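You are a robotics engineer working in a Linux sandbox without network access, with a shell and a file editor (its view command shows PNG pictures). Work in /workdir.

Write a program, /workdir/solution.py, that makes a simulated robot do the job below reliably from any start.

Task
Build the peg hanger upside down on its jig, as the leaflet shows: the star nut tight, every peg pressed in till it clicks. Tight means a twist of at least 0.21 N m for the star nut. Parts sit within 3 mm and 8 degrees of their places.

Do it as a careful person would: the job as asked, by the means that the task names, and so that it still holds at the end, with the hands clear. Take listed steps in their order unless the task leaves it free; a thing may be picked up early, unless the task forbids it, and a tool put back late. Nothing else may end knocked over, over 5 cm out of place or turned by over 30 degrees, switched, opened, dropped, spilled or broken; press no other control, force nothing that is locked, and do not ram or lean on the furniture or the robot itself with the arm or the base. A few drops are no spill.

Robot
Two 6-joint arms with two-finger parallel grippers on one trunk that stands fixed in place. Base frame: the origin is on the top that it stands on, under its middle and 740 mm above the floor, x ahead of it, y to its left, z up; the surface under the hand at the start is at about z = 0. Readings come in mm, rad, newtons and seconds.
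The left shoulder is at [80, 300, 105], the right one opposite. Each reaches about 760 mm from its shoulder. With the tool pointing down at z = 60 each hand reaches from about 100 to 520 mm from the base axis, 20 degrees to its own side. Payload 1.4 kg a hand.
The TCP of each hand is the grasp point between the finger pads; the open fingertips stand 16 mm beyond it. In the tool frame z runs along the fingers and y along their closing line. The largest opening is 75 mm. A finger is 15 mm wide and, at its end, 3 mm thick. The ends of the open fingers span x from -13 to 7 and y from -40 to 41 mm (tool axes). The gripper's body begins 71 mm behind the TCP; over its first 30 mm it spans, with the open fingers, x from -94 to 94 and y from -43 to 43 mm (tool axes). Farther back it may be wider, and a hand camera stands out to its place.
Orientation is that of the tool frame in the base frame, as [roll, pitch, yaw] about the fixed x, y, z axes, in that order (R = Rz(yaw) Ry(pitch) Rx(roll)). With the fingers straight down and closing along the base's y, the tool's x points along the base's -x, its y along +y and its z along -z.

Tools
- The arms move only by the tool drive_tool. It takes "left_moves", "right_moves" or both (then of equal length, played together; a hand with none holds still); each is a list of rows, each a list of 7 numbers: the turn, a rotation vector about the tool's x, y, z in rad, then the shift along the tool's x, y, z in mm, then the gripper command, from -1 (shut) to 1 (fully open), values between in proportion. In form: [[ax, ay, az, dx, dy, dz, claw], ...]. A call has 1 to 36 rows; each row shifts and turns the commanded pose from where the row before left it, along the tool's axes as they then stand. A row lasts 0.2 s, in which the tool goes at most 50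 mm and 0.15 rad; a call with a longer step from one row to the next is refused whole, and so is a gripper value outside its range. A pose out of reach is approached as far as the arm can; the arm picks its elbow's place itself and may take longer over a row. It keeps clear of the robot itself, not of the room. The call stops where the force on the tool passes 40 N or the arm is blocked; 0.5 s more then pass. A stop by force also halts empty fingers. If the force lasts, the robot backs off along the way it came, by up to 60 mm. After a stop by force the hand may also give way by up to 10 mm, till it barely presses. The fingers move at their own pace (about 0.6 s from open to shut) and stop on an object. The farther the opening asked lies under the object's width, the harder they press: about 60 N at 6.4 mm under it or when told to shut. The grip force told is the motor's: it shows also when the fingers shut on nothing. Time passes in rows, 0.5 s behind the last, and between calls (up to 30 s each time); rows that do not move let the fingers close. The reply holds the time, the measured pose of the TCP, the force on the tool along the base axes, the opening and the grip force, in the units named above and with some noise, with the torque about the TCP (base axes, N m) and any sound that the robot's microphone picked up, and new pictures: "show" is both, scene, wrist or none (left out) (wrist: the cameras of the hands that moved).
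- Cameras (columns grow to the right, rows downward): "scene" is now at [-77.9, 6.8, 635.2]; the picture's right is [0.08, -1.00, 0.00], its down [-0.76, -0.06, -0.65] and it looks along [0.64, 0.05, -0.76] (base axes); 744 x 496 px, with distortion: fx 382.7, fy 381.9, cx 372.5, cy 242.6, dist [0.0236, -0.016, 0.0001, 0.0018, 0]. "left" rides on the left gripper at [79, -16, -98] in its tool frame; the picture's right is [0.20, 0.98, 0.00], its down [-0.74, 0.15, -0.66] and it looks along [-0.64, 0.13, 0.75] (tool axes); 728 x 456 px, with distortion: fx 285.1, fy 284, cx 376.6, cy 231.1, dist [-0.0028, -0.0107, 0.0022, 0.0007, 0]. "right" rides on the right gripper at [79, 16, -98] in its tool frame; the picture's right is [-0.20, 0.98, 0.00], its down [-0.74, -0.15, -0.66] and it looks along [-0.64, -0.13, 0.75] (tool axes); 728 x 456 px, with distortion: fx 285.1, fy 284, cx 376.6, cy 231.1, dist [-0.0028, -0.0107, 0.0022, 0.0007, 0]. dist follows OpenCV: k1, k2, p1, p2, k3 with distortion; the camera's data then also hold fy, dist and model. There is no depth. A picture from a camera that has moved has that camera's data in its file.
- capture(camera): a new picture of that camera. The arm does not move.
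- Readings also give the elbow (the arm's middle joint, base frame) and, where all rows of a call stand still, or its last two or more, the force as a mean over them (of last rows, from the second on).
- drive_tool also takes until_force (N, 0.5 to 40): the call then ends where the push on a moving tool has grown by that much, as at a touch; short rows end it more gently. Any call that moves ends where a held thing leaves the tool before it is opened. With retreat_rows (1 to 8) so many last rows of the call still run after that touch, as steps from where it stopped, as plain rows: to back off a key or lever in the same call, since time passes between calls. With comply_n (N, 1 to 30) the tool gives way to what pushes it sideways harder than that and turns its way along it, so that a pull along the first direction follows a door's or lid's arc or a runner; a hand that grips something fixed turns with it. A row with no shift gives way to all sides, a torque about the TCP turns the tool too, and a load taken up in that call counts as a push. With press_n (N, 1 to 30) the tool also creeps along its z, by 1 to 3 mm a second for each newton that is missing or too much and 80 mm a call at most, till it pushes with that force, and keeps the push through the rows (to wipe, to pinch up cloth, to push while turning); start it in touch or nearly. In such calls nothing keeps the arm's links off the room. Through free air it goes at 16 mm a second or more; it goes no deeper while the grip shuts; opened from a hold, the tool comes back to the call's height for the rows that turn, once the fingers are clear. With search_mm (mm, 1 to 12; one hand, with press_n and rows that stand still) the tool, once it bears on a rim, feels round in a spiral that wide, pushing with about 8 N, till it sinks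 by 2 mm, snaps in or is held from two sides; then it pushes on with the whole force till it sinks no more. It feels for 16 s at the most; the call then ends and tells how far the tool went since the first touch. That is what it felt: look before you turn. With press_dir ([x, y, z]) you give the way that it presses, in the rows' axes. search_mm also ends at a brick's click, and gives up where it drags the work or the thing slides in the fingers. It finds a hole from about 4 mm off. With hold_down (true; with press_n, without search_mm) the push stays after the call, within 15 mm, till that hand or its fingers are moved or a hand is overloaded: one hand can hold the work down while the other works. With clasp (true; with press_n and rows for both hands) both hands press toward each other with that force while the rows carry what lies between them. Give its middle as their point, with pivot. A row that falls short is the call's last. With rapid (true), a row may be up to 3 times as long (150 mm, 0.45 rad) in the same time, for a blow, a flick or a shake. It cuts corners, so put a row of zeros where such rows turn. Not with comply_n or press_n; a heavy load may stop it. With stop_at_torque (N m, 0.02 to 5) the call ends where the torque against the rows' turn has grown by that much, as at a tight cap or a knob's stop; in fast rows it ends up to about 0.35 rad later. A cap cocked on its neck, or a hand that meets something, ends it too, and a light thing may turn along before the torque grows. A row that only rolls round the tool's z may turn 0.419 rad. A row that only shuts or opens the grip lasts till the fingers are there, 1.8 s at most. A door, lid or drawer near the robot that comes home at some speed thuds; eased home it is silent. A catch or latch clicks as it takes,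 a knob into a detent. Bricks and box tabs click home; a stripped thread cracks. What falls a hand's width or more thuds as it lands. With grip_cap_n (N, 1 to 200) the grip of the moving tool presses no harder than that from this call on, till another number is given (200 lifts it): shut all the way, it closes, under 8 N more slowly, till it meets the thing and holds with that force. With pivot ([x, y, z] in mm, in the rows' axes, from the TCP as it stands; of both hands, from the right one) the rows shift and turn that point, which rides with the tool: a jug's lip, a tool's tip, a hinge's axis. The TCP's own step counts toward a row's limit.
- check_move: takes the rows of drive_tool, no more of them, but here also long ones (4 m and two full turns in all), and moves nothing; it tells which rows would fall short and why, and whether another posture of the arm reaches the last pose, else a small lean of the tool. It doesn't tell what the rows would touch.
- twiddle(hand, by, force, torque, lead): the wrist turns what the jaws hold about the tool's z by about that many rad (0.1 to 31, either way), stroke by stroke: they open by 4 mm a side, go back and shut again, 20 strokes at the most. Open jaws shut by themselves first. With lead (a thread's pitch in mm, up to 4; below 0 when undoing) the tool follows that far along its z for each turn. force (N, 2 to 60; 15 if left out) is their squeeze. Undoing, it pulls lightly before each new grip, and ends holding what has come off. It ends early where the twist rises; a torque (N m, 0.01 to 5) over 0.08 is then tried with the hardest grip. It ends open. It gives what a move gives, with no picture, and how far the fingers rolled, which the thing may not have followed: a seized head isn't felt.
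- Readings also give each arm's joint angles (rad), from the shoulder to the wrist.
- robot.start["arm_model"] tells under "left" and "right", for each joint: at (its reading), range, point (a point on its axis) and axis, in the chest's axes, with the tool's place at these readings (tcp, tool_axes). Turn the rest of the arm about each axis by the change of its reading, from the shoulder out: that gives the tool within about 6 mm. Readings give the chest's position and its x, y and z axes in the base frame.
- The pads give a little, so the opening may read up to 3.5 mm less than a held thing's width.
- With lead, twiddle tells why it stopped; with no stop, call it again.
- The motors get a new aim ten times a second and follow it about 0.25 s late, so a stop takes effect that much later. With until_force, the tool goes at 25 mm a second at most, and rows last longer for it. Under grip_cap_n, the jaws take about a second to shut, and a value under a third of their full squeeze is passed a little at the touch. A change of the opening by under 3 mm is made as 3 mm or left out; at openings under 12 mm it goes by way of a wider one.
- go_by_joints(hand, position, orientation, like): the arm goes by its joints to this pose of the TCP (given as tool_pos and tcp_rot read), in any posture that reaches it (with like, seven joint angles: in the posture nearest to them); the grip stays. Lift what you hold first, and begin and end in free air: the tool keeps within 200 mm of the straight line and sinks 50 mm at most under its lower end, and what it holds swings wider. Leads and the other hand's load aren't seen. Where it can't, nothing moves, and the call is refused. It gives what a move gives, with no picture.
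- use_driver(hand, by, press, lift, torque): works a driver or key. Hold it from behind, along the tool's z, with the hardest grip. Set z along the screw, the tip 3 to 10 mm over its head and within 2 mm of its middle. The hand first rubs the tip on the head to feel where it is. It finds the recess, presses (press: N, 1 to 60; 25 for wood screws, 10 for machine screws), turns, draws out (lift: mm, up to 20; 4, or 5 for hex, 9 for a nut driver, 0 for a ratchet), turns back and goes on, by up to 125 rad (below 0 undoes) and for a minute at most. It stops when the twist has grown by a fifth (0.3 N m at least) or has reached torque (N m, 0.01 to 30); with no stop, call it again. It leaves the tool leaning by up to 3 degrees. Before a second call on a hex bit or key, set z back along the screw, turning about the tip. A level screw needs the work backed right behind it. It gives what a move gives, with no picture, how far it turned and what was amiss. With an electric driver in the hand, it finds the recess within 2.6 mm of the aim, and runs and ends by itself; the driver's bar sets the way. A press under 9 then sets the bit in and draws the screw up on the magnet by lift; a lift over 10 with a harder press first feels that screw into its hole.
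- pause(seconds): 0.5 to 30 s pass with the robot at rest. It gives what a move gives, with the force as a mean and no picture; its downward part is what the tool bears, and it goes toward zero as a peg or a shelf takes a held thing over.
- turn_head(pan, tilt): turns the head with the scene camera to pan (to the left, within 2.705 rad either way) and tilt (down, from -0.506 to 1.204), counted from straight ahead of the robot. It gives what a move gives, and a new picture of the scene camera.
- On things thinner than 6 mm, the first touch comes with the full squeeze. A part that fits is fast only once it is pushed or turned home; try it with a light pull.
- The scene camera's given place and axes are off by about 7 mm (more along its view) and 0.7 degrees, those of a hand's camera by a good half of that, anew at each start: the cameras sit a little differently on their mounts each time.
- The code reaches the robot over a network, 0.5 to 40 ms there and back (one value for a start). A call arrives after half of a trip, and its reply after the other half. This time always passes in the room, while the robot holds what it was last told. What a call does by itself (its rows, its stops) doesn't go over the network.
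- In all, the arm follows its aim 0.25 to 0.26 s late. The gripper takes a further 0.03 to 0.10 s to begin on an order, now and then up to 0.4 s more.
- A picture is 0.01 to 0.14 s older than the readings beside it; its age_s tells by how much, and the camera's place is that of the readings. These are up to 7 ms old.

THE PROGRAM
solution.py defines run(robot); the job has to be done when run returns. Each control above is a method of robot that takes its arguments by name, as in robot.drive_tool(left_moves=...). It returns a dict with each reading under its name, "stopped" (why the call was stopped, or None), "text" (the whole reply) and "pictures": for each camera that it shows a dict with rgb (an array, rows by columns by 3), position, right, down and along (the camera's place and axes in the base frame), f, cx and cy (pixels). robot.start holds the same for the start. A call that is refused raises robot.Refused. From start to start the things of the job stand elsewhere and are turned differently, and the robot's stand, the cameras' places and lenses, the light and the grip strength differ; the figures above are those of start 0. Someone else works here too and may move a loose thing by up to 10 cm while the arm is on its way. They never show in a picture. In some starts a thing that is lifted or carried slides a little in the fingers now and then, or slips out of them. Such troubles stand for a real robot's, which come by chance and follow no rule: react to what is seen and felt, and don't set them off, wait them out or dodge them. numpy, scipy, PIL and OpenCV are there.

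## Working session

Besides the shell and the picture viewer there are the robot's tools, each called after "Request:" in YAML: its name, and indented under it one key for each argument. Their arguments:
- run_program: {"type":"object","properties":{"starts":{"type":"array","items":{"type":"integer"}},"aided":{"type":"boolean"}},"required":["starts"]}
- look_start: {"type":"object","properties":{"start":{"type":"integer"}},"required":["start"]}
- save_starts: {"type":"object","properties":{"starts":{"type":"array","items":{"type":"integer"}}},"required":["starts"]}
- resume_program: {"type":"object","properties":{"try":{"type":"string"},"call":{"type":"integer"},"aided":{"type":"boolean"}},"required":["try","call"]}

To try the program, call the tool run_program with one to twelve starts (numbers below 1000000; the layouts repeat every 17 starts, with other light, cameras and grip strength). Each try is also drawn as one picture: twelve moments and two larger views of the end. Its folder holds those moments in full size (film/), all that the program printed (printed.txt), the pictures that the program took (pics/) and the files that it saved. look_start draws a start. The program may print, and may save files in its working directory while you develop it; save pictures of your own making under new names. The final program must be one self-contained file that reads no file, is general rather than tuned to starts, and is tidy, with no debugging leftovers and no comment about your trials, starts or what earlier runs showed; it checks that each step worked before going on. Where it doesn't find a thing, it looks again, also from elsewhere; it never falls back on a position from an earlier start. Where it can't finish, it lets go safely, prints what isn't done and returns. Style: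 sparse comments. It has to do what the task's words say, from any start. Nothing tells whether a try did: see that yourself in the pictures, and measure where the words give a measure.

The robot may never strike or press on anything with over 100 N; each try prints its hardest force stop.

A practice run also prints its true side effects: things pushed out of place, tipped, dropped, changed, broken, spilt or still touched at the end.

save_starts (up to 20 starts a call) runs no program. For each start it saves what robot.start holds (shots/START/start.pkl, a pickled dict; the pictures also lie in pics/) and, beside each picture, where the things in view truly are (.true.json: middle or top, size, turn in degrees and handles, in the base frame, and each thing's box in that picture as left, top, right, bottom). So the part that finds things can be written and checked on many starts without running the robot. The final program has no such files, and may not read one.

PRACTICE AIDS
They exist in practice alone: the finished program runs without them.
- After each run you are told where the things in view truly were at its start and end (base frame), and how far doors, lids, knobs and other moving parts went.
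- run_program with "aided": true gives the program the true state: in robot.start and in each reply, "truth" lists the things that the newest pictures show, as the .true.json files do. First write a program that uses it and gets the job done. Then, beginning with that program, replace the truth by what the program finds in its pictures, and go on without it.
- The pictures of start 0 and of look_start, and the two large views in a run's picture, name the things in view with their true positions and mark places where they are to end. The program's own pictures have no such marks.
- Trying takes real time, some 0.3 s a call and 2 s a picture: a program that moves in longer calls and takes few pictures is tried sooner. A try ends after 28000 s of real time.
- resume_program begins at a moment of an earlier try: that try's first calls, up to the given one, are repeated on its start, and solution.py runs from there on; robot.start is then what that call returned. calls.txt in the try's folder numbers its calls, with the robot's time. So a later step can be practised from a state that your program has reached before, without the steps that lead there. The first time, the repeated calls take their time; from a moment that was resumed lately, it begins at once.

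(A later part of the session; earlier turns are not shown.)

```bash
cd /workdir; cat src/c_vision.py
```

```text
# ---------------------------------------------------------------- pictures

def ramp(x, zero, one):
    return np.clip((x - zero) / (one - zero), 0, 1)


def colour_match(rgb, colour):
    """How well each colour (last axis, 0 to 255) fits a material, from 0 to 1."""
    hsv = cv2.cvtColor(np.asarray(rgb, np.float32).reshape(1, -1, 3), cv2.COLOR_RGB2HSV).reshape(rgb.shape)
    h, s, v = hsv[..., 0], hsv[..., 1], hsv[..., 2]

    def hue(middle, half, soft):
        return ramp(np.abs(wrap(h - middle, 360)), half + soft, half)
    if colour == 'teal':
        return hue(178, 12, 8) * ramp(s, .3, .5) * ramp(v, 12, 25)
    if colour == 'white':
        return ramp(s, .42, .28) * ramp(v, 45, 80)
    if colour == 'red':
        return hue(0, 12, 7) * ramp(s, .5, .62) * ramp(v, 25, 45)
    if colour == 'yellow':
        return hue(50, 8, 5) * ramp(s, .62, .75) * ramp(v, 30, 55)
    if colour == 'green':
        return hue(125, 28, 15) * ramp(s, .25, .4) * ramp(v, 15, 30)
    if colour == 'wood':
        return hue(27, 13, 10) * ramp(s, .2, .35)
    return ramp(v, 130, 70) * ramp(s * v, 45, 25)


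class View:
    """One picture, its lens, and the pose of its camera."""

    def __init__(self, picture):
        self.rgb = picture['rgb'].astype(np.float32)
        self.K = np.array([[picture['f'], 0, picture['cx']], [0, picture.get('fy', picture['f']), picture['cy']], [0, 0, 1]])
        self.dist = np.array(picture.get('dist', np.zeros(5)), float)
        axes = np.array([picture['right'], picture['down'], picture['along']]).T
        self.expect(pose(picture['position'], Rotation.from_matrix(axes).as_matrix()))
        self.size = np.array(self.rgb.shape[1::-1])
        self.hidden = np.zeros(self.rgb.shape[:2], bool)
        self.maps = {}

    def expect(self, T, spread=None):
        self.T, self.expected, self.spread = T, T, spread

    def colour(self, name):
        if name not in self.maps:
            self.maps[name] = colour_match(cv2.GaussianBlur(self.rgb, (0, 0), 0.7), name).astype(np.float32)
        return self.maps[name]

    def pixels(self, X):
        """Pixels of points given in the camera's axes."""
        z = np.maximum(X[..., 2], 1.)
        x, y = X[..., 0] / z, X[..., 1] / z
        k1, k2, p1, p2, k3 = self.dist
        r2 = np.minimum(x * x + y * y, 3.)
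        g = 1 + r2 * (k1 + r2 * (k2 + r2 * k3))
        u = x * g + 2 * p1 * x * y + p2 * (r2 + 2 * x * x)
        v = y * g + p1 * (r2 + 2 * y * y) + 2 * p2 * x * y
        return np.stack([u * self.K[0, 0] + self.K[0, 2], v * self.K[1, 1] + self.K[1, 2]], -1)

    def project(self, X):
        return self.pixels(apply(inv(self.T), X))

    def shows(self, uv, border=3):
        ok = np.all((uv > border) & (uv < self.size - 1 - border), -1)
        ij = np.clip(uv, 0, self.size - 1).round().astype(int)
        return ok & ~self.hidden[ij[..., 1], ij[..., 0]]

    def outline(self, hulls, grow=0):
        """The pixels that convex solids cover; their corners are given in the camera's axes."""
        mask = np.zeros(self.hidden.shape, np.uint8)
        for X in hulls:
            if X[:, 2].min() > 5:
                cv2.fillConvexPoly(mask, cv2.convexHull(np.round(self.pixels(X) * 8).astype(np.int32)), 1, shift=3)
        return cv2.dilate(mask, cv2.getStructuringElement(cv2.MORPH_ELLIPSE, (2 * grow + 1,) * 2)) > 0

    def covered_by(self, bodies, grow=0):
        return self.outline([apply(b.in_camera(self), X) for b in bodies for X in b.shape.hulls], grow)

    def hide_balls(self, balls):
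        mask = self.hidden.astype(np.uint8)
        for X, r in zip(apply(inv(self.T), balls[:, :3]), balls[:, 3]):
            if X[2] > r + 10 and norm(X[:2]) < 1.7 * X[2]:
                size = r * self.K[0, 0] * norm(X) / X[2] ** 2
                cv2.circle(mask, tuple(int(c) for c in self.pixels(X)), int(size) + 2, 1, -1)
        self.hidden = mask > 0


def sample(image, uv):
    uv = uv.astype(np.float32)
    return cv2.remap(image, uv[..., 0], uv[..., 1], cv2.INTER_LINEAR, borderMode=cv2.BORDER_REPLICATE)


# ---------------------------------------------------------------- fitting shapes to edges

def solids_seen(view, bodies):
    """The bodies' convex solids in the camera's axes: planes, centres and radii."""
    parts = []
    for body in bodies:
        C, (planes, centres, radii) = body.in_camera(view), body.shape.solids
        parts.append((planes @ inv(C), apply(C, centres), radii))
    return [np.concatenate(column) for column in zip(*parts)]


def unhidden(solids, X):
    planes, centres, radii = solids
    free, length = np.ones(len(X), bool), norm(X)
    d = X / length[:, None]
    along = d @ centres.T
    near = (np.sum(centres ** 2, 1) - along ** 2 < radii ** 2) & (along - radii < length[:, None]) & (along + radii > 0)
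    i, j = np.nonzero(near)
    if len(i):
        rate = np.einsum('nkc,nc->nk', planes[j, :, :3], d[i])
        t = -planes[j, :, 3] / np.where(np.abs(rate) < 1e-9, 1e-9, rate)
        enter = np.max(np.where(rate < -1e-9, t, 0), 1)
        leave = np.minimum(np.min(np.where(rate >= -1e-9, t, 1e9), 1), length[i])
        free[i[enter < leave]] = False
    return free


class Body:
    """A shape at a pose: in the room, or, if it is held, in the axes of that hand's camera.
    slack holds how far the pose may be off, along and about its own axes."""

    def __init__(self, shape, T, slack=None, held=False):
        self.shape, self.T, self.expected, self.held = shape, T, T, held
        self.slack = None if slack is None else np.array(slack, float)
        self.weight, self.support, self.seen, self.cov = shape.weight, 0., 0., None

    def found(self, least=15):
        return self.seen >= least and self.support > 0.5

    def in_camera(self, view):
        return self.T if self.held else inv(view.T) @ self.T


def visible_edges(view, body, solids):
    """Indices of the body's edge points that the picture should show, about 3 px apart."""
    e, C = body.shape, body.in_camera(view)
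    eye = inv(C)[:3, 3]
    sight = unit(eye - e.points)
    f1, f2 = np.sum(sight * e.normal1, 1), np.sum(sight * e.normal2, 1)
    outline = (f1 > 0) != (f2 > 0)
    narrow = (np.minimum(f1, f2) > 0) & (np.minimum(f1, f2) < 0.1)
    keep = np.where(e.smooth, outline, np.maximum(f1, f2) > 0.03) & ~(narrow & ~e.smooth & (e.inner == 0))
    across = norm(np.cross(sight, e.tangents))
    keep &= (across > 0.3) & (e.rank < across * e.spacing * view.K[0, 0] / norm(eye - e.points) / 3)
    idx = np.nonzero(keep)[0]
    X = apply(C, e.points[idx])
    shown = (X[:, 2] > 15) & view.shows(view.pixels(X))
    idx = idx[shown][unhidden(solids, X[shown])]
    return idx, outline[idx], (e.normal1 + e.normal2)[idx]


def edge_candidates(view, body, solids, reach):
    """For each visible edge point: its pixel, the direction across the edge, and the likely edges on that line."""
    idx, outline, out = visible_edges(view, body, solids)
    if len(idx) < 3:
        return None
    e, C = body.shape, body.in_camera(view)
    X = apply(C, e.points[idx])
    uv = view.pixels(X)
    along = unit(view.pixels(X + 0.1 * e.tangents[idx] @ C[:3, :3].T) - uv)
    n = along[:, ::-1] * [1, -1]
    rim = e.inner[idx] > 0
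    out = np.where(rim[:, None], e.normal2[idx], out)
    n *= np.where(np.sum((view.pixels(X + 0.1 * out @ C[:3, :3].T) - uv) * n, 1) < 0, -1, 1)[:, None]
    steps = np.arange(-reach - 3, reach + 4.)
    line = uv[:, None] + steps[:, None] * n[:, None]
    rgb = sum(sample(view.rgb, line + k * along[:, None]) for k in (-1, 0, 1)) / 3
    slope = (rgb[:, 2:] - rgb[:, :-2]) / 2
    grad = norm(slope)
    mid, low, high = grad[:, 2:-2], grad[:, 1:-3], grad[:, 3:-1]
    where = steps[3:-3] + np.clip(0.5 * (high - low) / np.maximum(2 * mid - low - high, 1e-6), -.5, .5)
    contrast = mid / (norm(rgb[:, 3:-3]) + 40)
    like = (mid >= low) * (mid > high) * contrast ** 2 / (contrast ** 2 + 0.025 ** 2)
    match = sample(view.colour(e.colour), line)
    inside, outside = np.maximum(match[:, :-6], match[:, 1:-5]), match[:, 6:]
    darker = slope[:, 2:-2].sum(-1) < 0
    like *= np.where(rim[:, None], (0.1 + 0.9 * inside) * darker,
                     np.where(outline[:, None], (0.03 + 0.97 * inside) * (1 - 0.6 * outside),
                              (0.1 + 0.9 * inside) * (0.3 + 0.7 * outside) * 0.6))
    like *= view.shows(line[:, 3:-3], 1)
    best = np.argsort(-like, 1)[:, :4]
    return dict(idx=idx, points=e.points[idx], uv=uv, n=n, weight=body.weight[idx],
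                where=np.take_along_axis(where, best, 1), like=np.take_along_axis(like, best, 1))


def edge_pull(view, body, c, sigma):
    """Residuals across the edges, their weights, and their slopes for the body's and the camera's pose."""
    C = body.in_camera(view)
    X = apply(C, c['points'])
    miss = c['where'] - np.sum((view.pixels(X) - c['uv']) * c['n'], 1)[:, None]
    w = c['like'] * np.exp(-0.5 * (miss / sigma) ** 2)
    total = w.sum(1)
    residual = (w * miss).sum(1) / np.maximum(total, 1e-9)
    g = c['n'] * view.K[0, 0] / X[:, 2:]
    g = np.c_[g, -np.sum(g * X[:, :2], 1) / X[:, 2]]
    own = g @ C[:3, :3]
    return residual, total / (total + 0.08), np.c_[own, np.cross(c['points'], own)], -np.c_[g, np.cross(X, g)]


def fit(view, bodies, reaches=(10, 5, 3), blockers=(), steady=False):
    """Moves the camera and the bodies, as far as their slack lets them, till the shapes lie on the picture's edges."""
    loose = [b for b in bodies if b.slack is not None]
    start = [view.T if steady else view.expected] + [b.expected for b in loose]
    priors = [np.eye(6) * 1e12 if steady else np.linalg.inv(view.spread)]
    priors += [np.diag(b.slack ** -2.) if b.slack.ndim == 1 else np.linalg.inv(b.slack) for b in loose]
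    size = 6 * len(start)
    for reach in reaches:
        solids = solids_seen(view, [*bodies, *blockers])
        found = [(b, edge_candidates(view, b, solids, reach)) for b in bodies]
        for sigma in np.geomspace(reach * 0.6, max(reach * 0.2, 0.6), 5):
            H, rhs = np.zeros((size, size)), np.zeros(size)
            for b, c in found:
                if c is None:
                    b.support = b.seen = 0.
                    continue
                residual, w, own, camera = edge_pull(view, b, c, sigma)
                b.seen, b.support = c['weight'].sum(), np.average(w, weights=c['weight'])
                J = np.zeros((len(w), size))
                if not b.held:
                    J[:, :6] = camera
                if b.slack is not None:
                    k = 6 + 6 * loose.index(b)
                    J[:, k:k + 6] = own
                w = w * c['weight'] / (0.5 + sigma) ** 2
                H += J.T @ (J * w[:, None])
                rhs += J.T @ (w * residual)
            for k, thing in enumerate([view] + loose):
                s = slice(6 * k, 6 * k + 6)
                H[s, s] += priors[k]
                rhs[s] -= priors[k] @ offset(start[k], thing.T)
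            cov = np.linalg.inv(H)
            step = cov @ rhs
            for k, thing in list(enumerate([view] + loose))[steady:]:
                thing.T = nudged(thing.T, step[6 * k:6 * k + 6])
                thing.cov = cov[6 * k:6 * k + 6, 6 * k:6 * k + 6]
    return sum(b.support * b.seen for b in bodies)


# ---------------------------------------------------------------- searching a picture

def pattern_scores(view, image, inside, outside, places, yaws):
    """How much more of the image's colour lies at the inside points than at the outside ones, by place and yaw."""
    image = np.where(view.hidden, 0.3, image).astype(np.float32)
    points, to_camera = np.vstack([inside, outside]), inv(view.T)
    origins = apply(to_camera, places).astype(np.float32)[:, None]
    scores = np.zeros((len(places), len(yaws)))
    for k, yaw in enumerate(yaws):
        uv = view.pixels(origins + (points @ (to_camera[:3, :3] @ rz(yaw)).T).astype(np.float32)).astype(np.float32)
        value = cv2.remap(image, uv[..., 0], uv[..., 1], cv2.INTER_LINEAR, borderValue=0.3)
        scores[:, k] = value[:, :len(inside)].mean(1) - value[:, len(inside):].sum(1) / max(len(outside), 1)
    return scores


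def grid_round(near, within, pitch, z):
    steps = np.arange(-within, within + 1., pitch)
    return at_level(np.stack(np.meshgrid(steps, steps), -1).reshape(-1, 2) + near[:2], z)


def coloured_places(view, image, z, pitch, near, within):
    """Grid points at height z whose pixels have the colour."""
    X = grid_round(near, within, pitch, z)
    C = apply(inv(view.T), X)
    uv = view.pixels(C)
    keep = (C[:, 2] > 30) & (norm(C[:, :2]) < 1.7 * C[:, 2]) & view.shows(uv)
    X, ij = X[keep], uv[keep].round().astype(int)
    X = X[image[ij[:, 1], ij[:, 0]] > 0.4]
    return X[::1 + len(X) // 12000]


def best_places(scores, places, yaws, spacing, count, least):
    top, found = scores.max(1), []
    while len(found) < count and len(top) and top.max() > least:
        i = top.argmax()
        found.append((upright(*places[i], yaws[scores[i].argmax()]), top[i]))
        top[norm(places - places[i]) < spacing] = -1
    return found


def search(view, shape, rest, near, within, count, yaws, known=None):
    """Likely poses of a shape that lies as in the pose rest, but anywhere and at any of the yaws."""
    corners = apply(rest, shape.corners)
    low, high = corners.min(0), corners.max(0)
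    middle = (low + high) / 2
    hull = corners[ConvexHull(corners[:, :2]).vertices, :2] - middle[:2]
    ends = np.roll(hull, -1, 0)
    run = np.r_[0, np.cumsum(norm(ends - hull))]
    at = np.linspace(0, run[-1], 24, endpoint=False)
    rim = np.stack([np.interp(at, run, np.r_[hull[:, k], hull[0, k]]) for k in (0, 1)], 1)
    away = unit(np.roll(rim, -1, 0) - np.roll(rim, 1, 0))[:, ::-1] * [1, -1]
    narrow = (high - low)[:2].min()
    level = low[2] + min(high[2] - low[2], 22) * .55
    inside = at_level(np.vstack([rim - away * min(.3 * narrow, 6), rim[::3] / 2]), 0)
    outside = at_level(rim + away * (4 + (high[2] - low[2]) * .5 if high[2] - low[2] < 35 else 14), 0)
    image = view.colour(shape.colour) * (1 if known is None else ~known)
    places = coloured_places(view, image, level, 3., near, within)
    if not len(places):
        return []
    scores = pattern_scores(view, image, inside, outside, places, yaws)
    origin = pose(-np.r_[middle[:2], level]) @ rest
    return [T @ origin for T, _ in best_places(scores, places, yaws, max(narrow * .7, 12), count, .3)]
```

```bash
cd /workdir; cat src/f_eyes.py
```

```text
# ---------------------------------------------------------------- keeping track of the table

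def slack_of(T, shift, height, tilt, turn):
    """The covariance, in its own axes, of a pose that may be off by so much sideways, upward, in tilt and in yaw."""
    R = np.kron(np.eye(2), T[:3, :3].T)
    return R @ np.diag([shift, shift, height, tilt, tilt, turn]) ** 2 @ R.T


def body_of(thing):
    if thing.state == 'fixed':
        return Body(thing.shape, thing.resting)
    if thing.state == 'placed':
        slacks = dict(hub=(.7, .05, .001, .02), bar=(.7, .2, .002, .02), disc=(.7, .3, .005, .01), nut=(.7, .5, .01, .15))
        slack = slacks.get(thing.kind, (.6, .5, .02, .05))
    else:
        slack = (6, 3, .1, .15) if thing.fell else (5, .2, .02, .2) if thing.kind in PEG_HEIGHT else (6, .15, .002, .15)
    return Body(thing.shape, thing.resting, slack_of(thing.resting, *slack))


def turned_round(thing):
    """The other poses that look much like the thing's from afar."""
    if thing.kind == 'bar' or 1 < tilt_of(thing.T) < 2:
        return [pose(thing.middle * [2, 2, 0], rz(np.pi)) @ thing.T]
    turns = dict(nut=(20, 40), disc=()).get(thing.kind, (90,))
    return [thing.T @ upright(0, 0, 0, turn * DEG) for turn in turns]


PEG_CORE = np.array([(0, 0, 5), (4, 4, 15), (-4, 4, 15), (4, -4, 15), (-4, -4, 15), (0, 0, 30), (0, 0, 43)])


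class Bench:
    """The arms, the things on the table, and the looking that keeps both known."""

    def __init__(self, robot):
        self.link, self.calibration = Link(robot), Calibration()
        self.arms = [Arm(self.link, self.calibration, hand) for hand in HANDS]
        self.things, self.table, self.busy = [], None, None

    def all(self, kind, state=None):
        return [t for t in self.things if t.kind == kind and state in (None, t.state)]

    def standing(self, *but):
        return [t for t in self.things if t.state not in ('held', 'lost') and t not in but]

    def other(self, arm):
        return self.arms[1 - self.arms.index(arm)]

    def obstacles(self, arm, *but):
        return Obstacles(self.standing(*but), self.other(arm).balls())

    @property
    def hub(self):
        return self.all('hub')[0].T

    @property
    def jig(self):
        return self.all('jig')[0].T

    def on_table(self, point):
        """Whether a point lies among the places where things have stood."""
        return np.max(self.table @ [point[0], point[1], 1]) < 10

    def go(self, arm, q):
        if q is None:
            raise Trouble('out of reach')
        if arm.cut_short:
            arm.sync()
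        arm.follow(*route(arm, q, self.obstacles(arm)))

    def park(self, arm):
        heading = SIDE[arm.hand] * 25 * DEG
        q = inverse(arm.hand, pose(BASE[arm.hand] + rz(heading) @ [240, 0, 250], pointing(heading, 30 * DEG)))
        if np.abs(q - arm.q).max() > 0.15:
            self.go(arm, q)

    def take_turn(self, arm):
        self.park(self.other(arm))

    # -------- the head's camera

    def scene_view(self, picture):
        view = View(picture)
        view.expect(view.T, np.diag([10, 10, 14, .015, .015, .015]) ** 2)
        for arm in self.arms:
            view.hide_balls(arm.balls())
        return view

    def scene_views(self):
        for pan, tilt in ((0, .87), (.5, .87), (-.5, .87), (0, 1.15), (1., .95), (-1., .95)):
            yield self.scene_view(self.link.call('turn_head', pan=pan, tilt=tilt)['pictures']['scene'])

    def hub_in(self, view, near, within, yaws):
        """The pose of the hub, as the view's camera is thought to stand, and the better pose of the camera."""
        given, best = view.T, (0, None, None)
        for T, yaw in itertools.product(search(view, SHAPES['disc'], pose(UP * (PLATE_Z - 8)), near, within, 3, [0.]), yaws):
            hub = upright(*T[:2, 3], 0, yaw)
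            bodies = [Body(SHAPES[kind], hub) for kind in ('hub', 'jig')]
            up, middle = given[2, :3], apply(inv(given), hub[:3, 3])
            level = np.array([np.r_[6 * given[0, :3], 0, 0, 0], np.r_[6 * given[1, :3], 0, 0, 0], .12 * np.r_[np.cross(middle, up), up]])
            trial = copy.copy(view)
            trial.expect(given, level.T @ level + view.spread)
            score = fit(trial, bodies, (8, 4, 3) if middle[2] > 450 else (20, 12, 6, 3))
            if score > best[0] and bodies[0].found(30) and bodies[1].support > .4:
                best = score, hub, trial.T
        return best[1:]

    def find_jig(self):
        for view in itertools.chain([self.scene_view(self.link.reply['pictures']['scene'])], self.scene_views()):
            hub, camera = self.hub_in(view, np.array([330, 0]), 420, np.arange(0, 90, 10) * DEG)
            if hub is not None:
                seen = view.T @ inv(camera) @ hub
                seen = upright(*apply(seen, UP * PLATE_Z)[:2], 0, yaw_of(seen))
                self.things = [Thing('hub', seen, 'fixed'), Thing('jig', seen, 'fixed')]
                view.T = seen @ inv(hub) @ camera
                return self.find_leaflet(view)
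        raise Trouble('the hub and its jig are not to be seen')

    def find_leaflet(self, view):
        inside = [(0, y, z) for y in np.linspace(-195, 195, 7) for z in np.linspace(15, 282, 5)]
        outside = [(0, y, z) for y in np.linspace(-200, 200, 7) for z in (-20, 317)]
        outside += [(0, y, z) for y in (-230, 230) for z in np.linspace(10, 290, 6)]
        grid = np.array(list(itertools.product(np.arange(-48, 401., 16), np.arange(-400, 401., 16), [0])))
        places, yaws = grid[norm(grid) > 140] + self.hub[:3, 3], np.arange(-85, 86, 5) * DEG
        scores = pattern_scores(view, view.colour('white'), apply(SHEET, inside), apply(SHEET, outside), places, yaws)
        for T, _ in best_places(scores, places, yaws, 50, 1, .25):
            body = Body(SHAPES['leaflet'], T, slack_of(T, 10, .3, .002, .05))
            fit(view, [body], blockers=[Body(SHAPES['jig'], self.hub)], steady=True)
            self.things = [t for t in self.things if t.kind != 'leaflet'] + [Thing('leaflet', body.T, 'fixed')]

    def align_scene(self, view):
        fit(view, [Body(t.shape, t.T) for t in self.things if t.state == 'placed' or t.kind in ('hub', 'jig')], (12, 6, 3))

    def spot(self, view, kind, count, near, within, rests=(np.eye(4),)):
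        """Up to count parts of a kind that the view shows and that are not known yet."""
        shape, found, obstacles = SHAPES[kind], [], Obstacles(self.standing())
        known = [Body(t.shape, t.T) for t in self.standing()]
        taken = view.covered_by([b for b in known if b.shape.colour == shape.colour or b.shape is SHAPES['leaflet']], 1)
        for rest in rests:
            yaws = np.arange(0, 360 if kind == 'bar' or abs(rest[2, 2]) < .9 else 1, 5) * DEG
            for T in search(view, shape, rest, near, within, count + 4, yaws, taken):
                guess = Thing(kind, T)
                under = np.r_[guess.middle[:2], apply(T, shape.corners)[:, 2].min() - 3, 0]
                for T in [T] + turned_round(guess) if obstacles.gaps(under[None]).min() < 4 else []:
                    body = Body(shape, T, slack_of(T, 6, .15, .002, .15))
                    fit(view, [body], (8, 4, 3), known, steady=True)
                    if body.found(10):
                        found.append(body)
        kept = []
        for body in sorted(found, key=lambda b: -b.support * b.seen ** .3):
            thing = Thing(kind, body.T)
            thing.level = 0.
            balls = moved_balls(body.T, shape.balls[shape.balls[:, 2] > 0] * [1, 1, 1, 0])
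            if len(kept) < count and Obstacles([t for t in self.standing() + kept if t.kind != 'jig']).gaps(balls).min() > -1:
                kept.append(thing)
        return kept

    def find_stand(self, view):
        """The stand and its nine pegs, from the grid of the pegs' colours."""
        colours = np.max([view.colour(c) for c in PEG_HEIGHT], 0) * ~view.covered_by([body_of(t) for t in self.all('leaflet')], 3)
        places = coloured_places(view, colours, STAND_TOP + 25, 3., self.hub[:3, 3], 520)
        nodes = STAND_PITCH * np.array(list(itertools.product((-1, 0, 1), (-1, 0, 1), [0])))
        inside = np.vstack([node + PEG_CORE - UP * 25 for node in nodes])
        yaws = np.arange(0, 90, 2) * DEG
        if not len(places):
            return
        scores = pattern_scores(view, colours, inside, np.zeros((0, 3)), places, yaws)
        for T, _ in best_places(scores, places, yaws, 20, 1, .7):
            stand = Thing('stand', shifted(T, -UP * T[2, 3]))
            poses = [stand.T @ pose(node + UP * STAND_TOP) for node in nodes]
            axes = view.project(np.array([apply(P, np.outer(np.linspace(12, 44, 9), UP)) for P in poses]))
            kinds = ['yellow'] * 4 + ['red'] * 4 + ['green']
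            match = np.array([sample(view.colour(kind), axes).mean(1) for kind in kinds])
            if view.shows(axes).mean() > .7:
                self.things += [stand] + [Thing(kinds[i], poses[j]) for i, j in zip(*linear_sum_assignment(-match))]

    def follow_stand(self, view):
        """Finds the stand again by the pegs that are left in it."""
        stand = self.all('stand')[0]
        pegs = [t for t in self.things if t.kind in PEG_HEIGHT and t.state in ('loose', 'lost') and not t.fell]
        free = ~view.covered_by([body_of(t) for t in self.things if t.kind == 'leaflet' or t.base], 3)
        places, turns = grid_round(stand.T[:3, 3], 141, 3, 0), np.arange(-48, 49, 3) * DEG
        yaws = yaw_of(stand.T) + turns
        scores = np.mean([pattern_scores(view, view.colour(peg.kind) * free, apply(inv(stand.T) @ peg.T, PEG_CORE), np.zeros((0, 3)),
                                         places, yaws) for peg in pegs], 0) - .4 * np.abs(turns)
        for T, _ in best_places(scores, places, yaws, 20, 1, .7):
            move = T @ inv(stand.T)
            for thing in pegs + [stand]:
                thing.T, thing.state, thing.checked = move @ thing.T, 'loose', False
            return True
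        return False

    def survey(self):
        wanted = {kind: count for kind, count in COUNT.items() if kind not in PEG_HEIGHT}
        for number, view in enumerate(self.scene_views()):
            self.align_scene(view)
            if number == 0:
                self.find_leaflet(view)
            if not self.all('stand'):
                self.find_stand(view)
            for kind, count in wanted.items():
                if len(self.all(kind)) < count:
                    self.things += self.spot(view, kind, count - len(self.all(kind)), self.hub[:3, 3], 600)
            if self.all('stand') and all(len(self.all(kind)) == count for kind, count in wanted.items()):
                break
        if not self.all('stand'):
            raise Trouble('the stand with the pegs is not to be seen')
        self.table = ConvexHull([t.middle[:2] for t in self.things] + [base[:2] for base in BASE.values()]).equations
        for kind, count in wanted.items():
            self.things += [Thing(kind, upright(*self.hub[:2, 3]), 'lost') for _ in range(count - len(self.all(kind)))]

    # -------- the hands' cameras

    def learn(self, J, view):
        x, y, yaw = self.calibration.learn(J, offset(view.expected, view.T), view.cov)
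        if self.things:
            middle = pose(self.jig[:3, 3])
            for thing in self.things:
                thing.T = middle @ upright(x, y, 0, yaw) @ inv(middle) @ thing.T

    def fit_fingers(self, arm, view):
        """Finds the camera's seat from the outline of the open fingers."""
        J, best = self.calibration.seat_slopes(arm.hand), (0, None)
        spread = self.calibration.spread(J)
        for guess in itertools.product(*[(0, -5, 5) if spread[0, 0] > 4 else (0,)] * 2, [0]):
            trial = copy.copy(view)
            trial.expect(arm.mount, spread)
            trial.T = nudged(trial.T, np.r_[guess, 0, 0, 0])
            bodies = [Body(FINGERS[side], pose((0, side * arm.gap / 2, 0))) for side in FINGERS]
            score = fit(trial, bodies, (14, 8, 4, 3))
            if score > best[0] and min(b.support for b in bodies) > .65:
                best = score, trial
        if best[1]:
            best[1].cov = np.linalg.inv(np.linalg.inv(spread) * .8 + np.linalg.inv(best[1].cov) * .2)
            self.learn(J, best[1])

    def hand_view(self, arm, fingers=False):
        view = View(self.link.call('capture', camera=arm.hand)['pictures'][arm.hand])
        self.calibration.moved_to(arm.hand, arm.reading)
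        if fingers:
            self.fit_fingers(arm, view)
        view.slopes = self.calibration.camera_slopes(arm.hand, arm.reading, arm.T @ arm.mount, self.jig[:3, 3])
        view.expect(arm.T @ arm.mount, self.calibration.spread(view.slopes))
        view.hidden = view.covered_by(arm.fingers(), 3)
        view.hidden[-45:] = True
        view.hide_balls(self.other(arm).balls())
        return view

    def calibrate(self, arm):
        """Looks at the hub from several sides."""
        self.take_turn(arm)
        arm.open(Arm.WIDEST)
        good = 0
        for swing, distance in ((0, 230), (45, 185), (-45, 185), (20, 270), (-20, 200), (0, 300)):
            _, q = viewpoint(arm, apply(self.hub, UP * PLATE_Z), self.obstacles(arm), distance, swing * DEG, 35)
            if q is None:
                continue
            self.go(arm, q)
            view = self.hand_view(arm, fingers=True)
            if not good:
                hub, camera = self.hub_in(view, self.hub[:3, 3], 70, yaw_of(self.hub) + np.array([0, -.06, .06]))
                if hub is None:
                    continue
                view.T = self.hub @ inv(hub) @ camera
            bodies = [Body(t.shape, t.T) for t in self.things if t.kind in ('hub', 'jig')]
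            fit(view, bodies, (16, 8, 4, 3) if good else (4, 3), self.blockers(view, 'hub', 'jig'))
            if bodies[0].found() and bodies[1].found():
                self.learn(view.slopes, view)
                good += 1
            if good == 3:
                break
        if not good:
            raise Trouble(f'the {arm.hand} hand does not see the hub')

    def in_view(self, view):
        near = []
        for thing in self.standing():
            X = apply(inv(view.T) @ thing.T, thing.shape.points[::25])
            if thing.kind != 'leaflet' and np.any((X[:, 2] > 15) & (norm(X) < 420) & view.shows(view.pixels(X))):
                near.append(thing)
        return near

    def blockers(self, view, *but):
        return [Body(t.shape, t.T) for t in self.in_view(view) if t.kind not in but]

    def held_body(self, arm, hold, slack):
        """The held part as a body; the slack is given in the tool's axes."""
        R = np.kron(np.eye(2), hold[:3, :3].T)
        body = Body(arm.held.shape, inv(arm.mount) @ hold, R @ np.diag(slack) ** 2 @ R.T, held=True)
        x, _, z = apply(hold, body.shape.points).T
        body.weight = body.weight * np.where((z < 0) & (x < 12), .25, 1)  # in the fingers' shadow
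        return body

    def look(self, arm, hold_slack=None):
        """Takes a picture with the hand and brings up to date what it shows. Returns the view and each thing's body."""
        view = self.hand_view(arm)
        bodies = {thing: body_of(thing) for thing in self.in_view(view)}
        if arm.held:
            bodies[arm.held] = self.held_body(arm, arm.hold, hold_slack or [1, .5, 1, .015, .03, .015])
        for thing, body in bodies.items():
            if thing.state == 'loose' and not thing.checked:
                bodies[thing] = self.tell_apart(view, thing, [b for b in bodies.values() if b is not body])
        if not bodies:
            return view, bodies
        fit(view, list(bodies.values()), (9, 5, 3))
        good = [body for body in bodies.values() if body.found(4)]
        if not good:
            return view, bodies
        fit(view, good, (3,), [body for body in bodies.values() if body not in good])
        self.learn(view.slopes, view)
        follow = arm.T @ arm.mount @ inv(view.T)
        for thing, body in bodies.items():
            if body.found() and body.held:
                arm.hold = arm.mount @ body.T
            elif body.found(25) and body.slack is not None:
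                thing.T = follow @ body.T
            elif body.seen > 40 and body.slack is not None and not body.held:
                bodies[thing] = self.look_harder(view, thing, [b for b in bodies.values() if b is not body])
                thing.T = follow @ bodies[thing].T if bodies[thing].found() else thing.T
        for peg in self.things:
            if peg.base:
                peg.T = peg.base[0].T @ peg.base[1]
        return view, bodies

    def look_harder(self, view, thing, blockers):
        """The body of a thing that may have been nudged or turned a little."""
        turns = (-.05, .05, 0) if thing.kind == 'bar' else (-.3, .3, 0) if thing.kind in PEG_HEIGHT else (0,)
        trials = [body_of(thing) for _ in turns]
        for body, turn in zip(trials, turns):
            body.T = body.expected = body.T @ upright(0, 0, 0, turn)
            fit(view, [body], (16, 9, 5, 3), blockers, steady=True)
        best = max(trials, key=lambda body: body.support)
        best.support *= best.support > .62
        return best

    def tell_apart(self, view, thing, blockers):
        """The body of a thing in whichever of its like poses fits the view best."""
        trials = []
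        for T in [thing.T] + turned_round(thing):
            like = copy.copy(thing)
            like.T = T
            trials.append(body_of(like))
        for body in trials:
            trial = copy.copy(view)
            fit(trial, [body], (14, 8, 4, 3), blockers)
            body.T = view.T @ inv(trial.T) @ body.T
        trials.sort(key=lambda body: -body.support)
        lead = trials[0].support - trials[-1].support
        thing.checked = trials[0].found(60) and (thing.kind in ('disc', 'nut', 'stand') or lead > 0.03)
        return trials[0]
```

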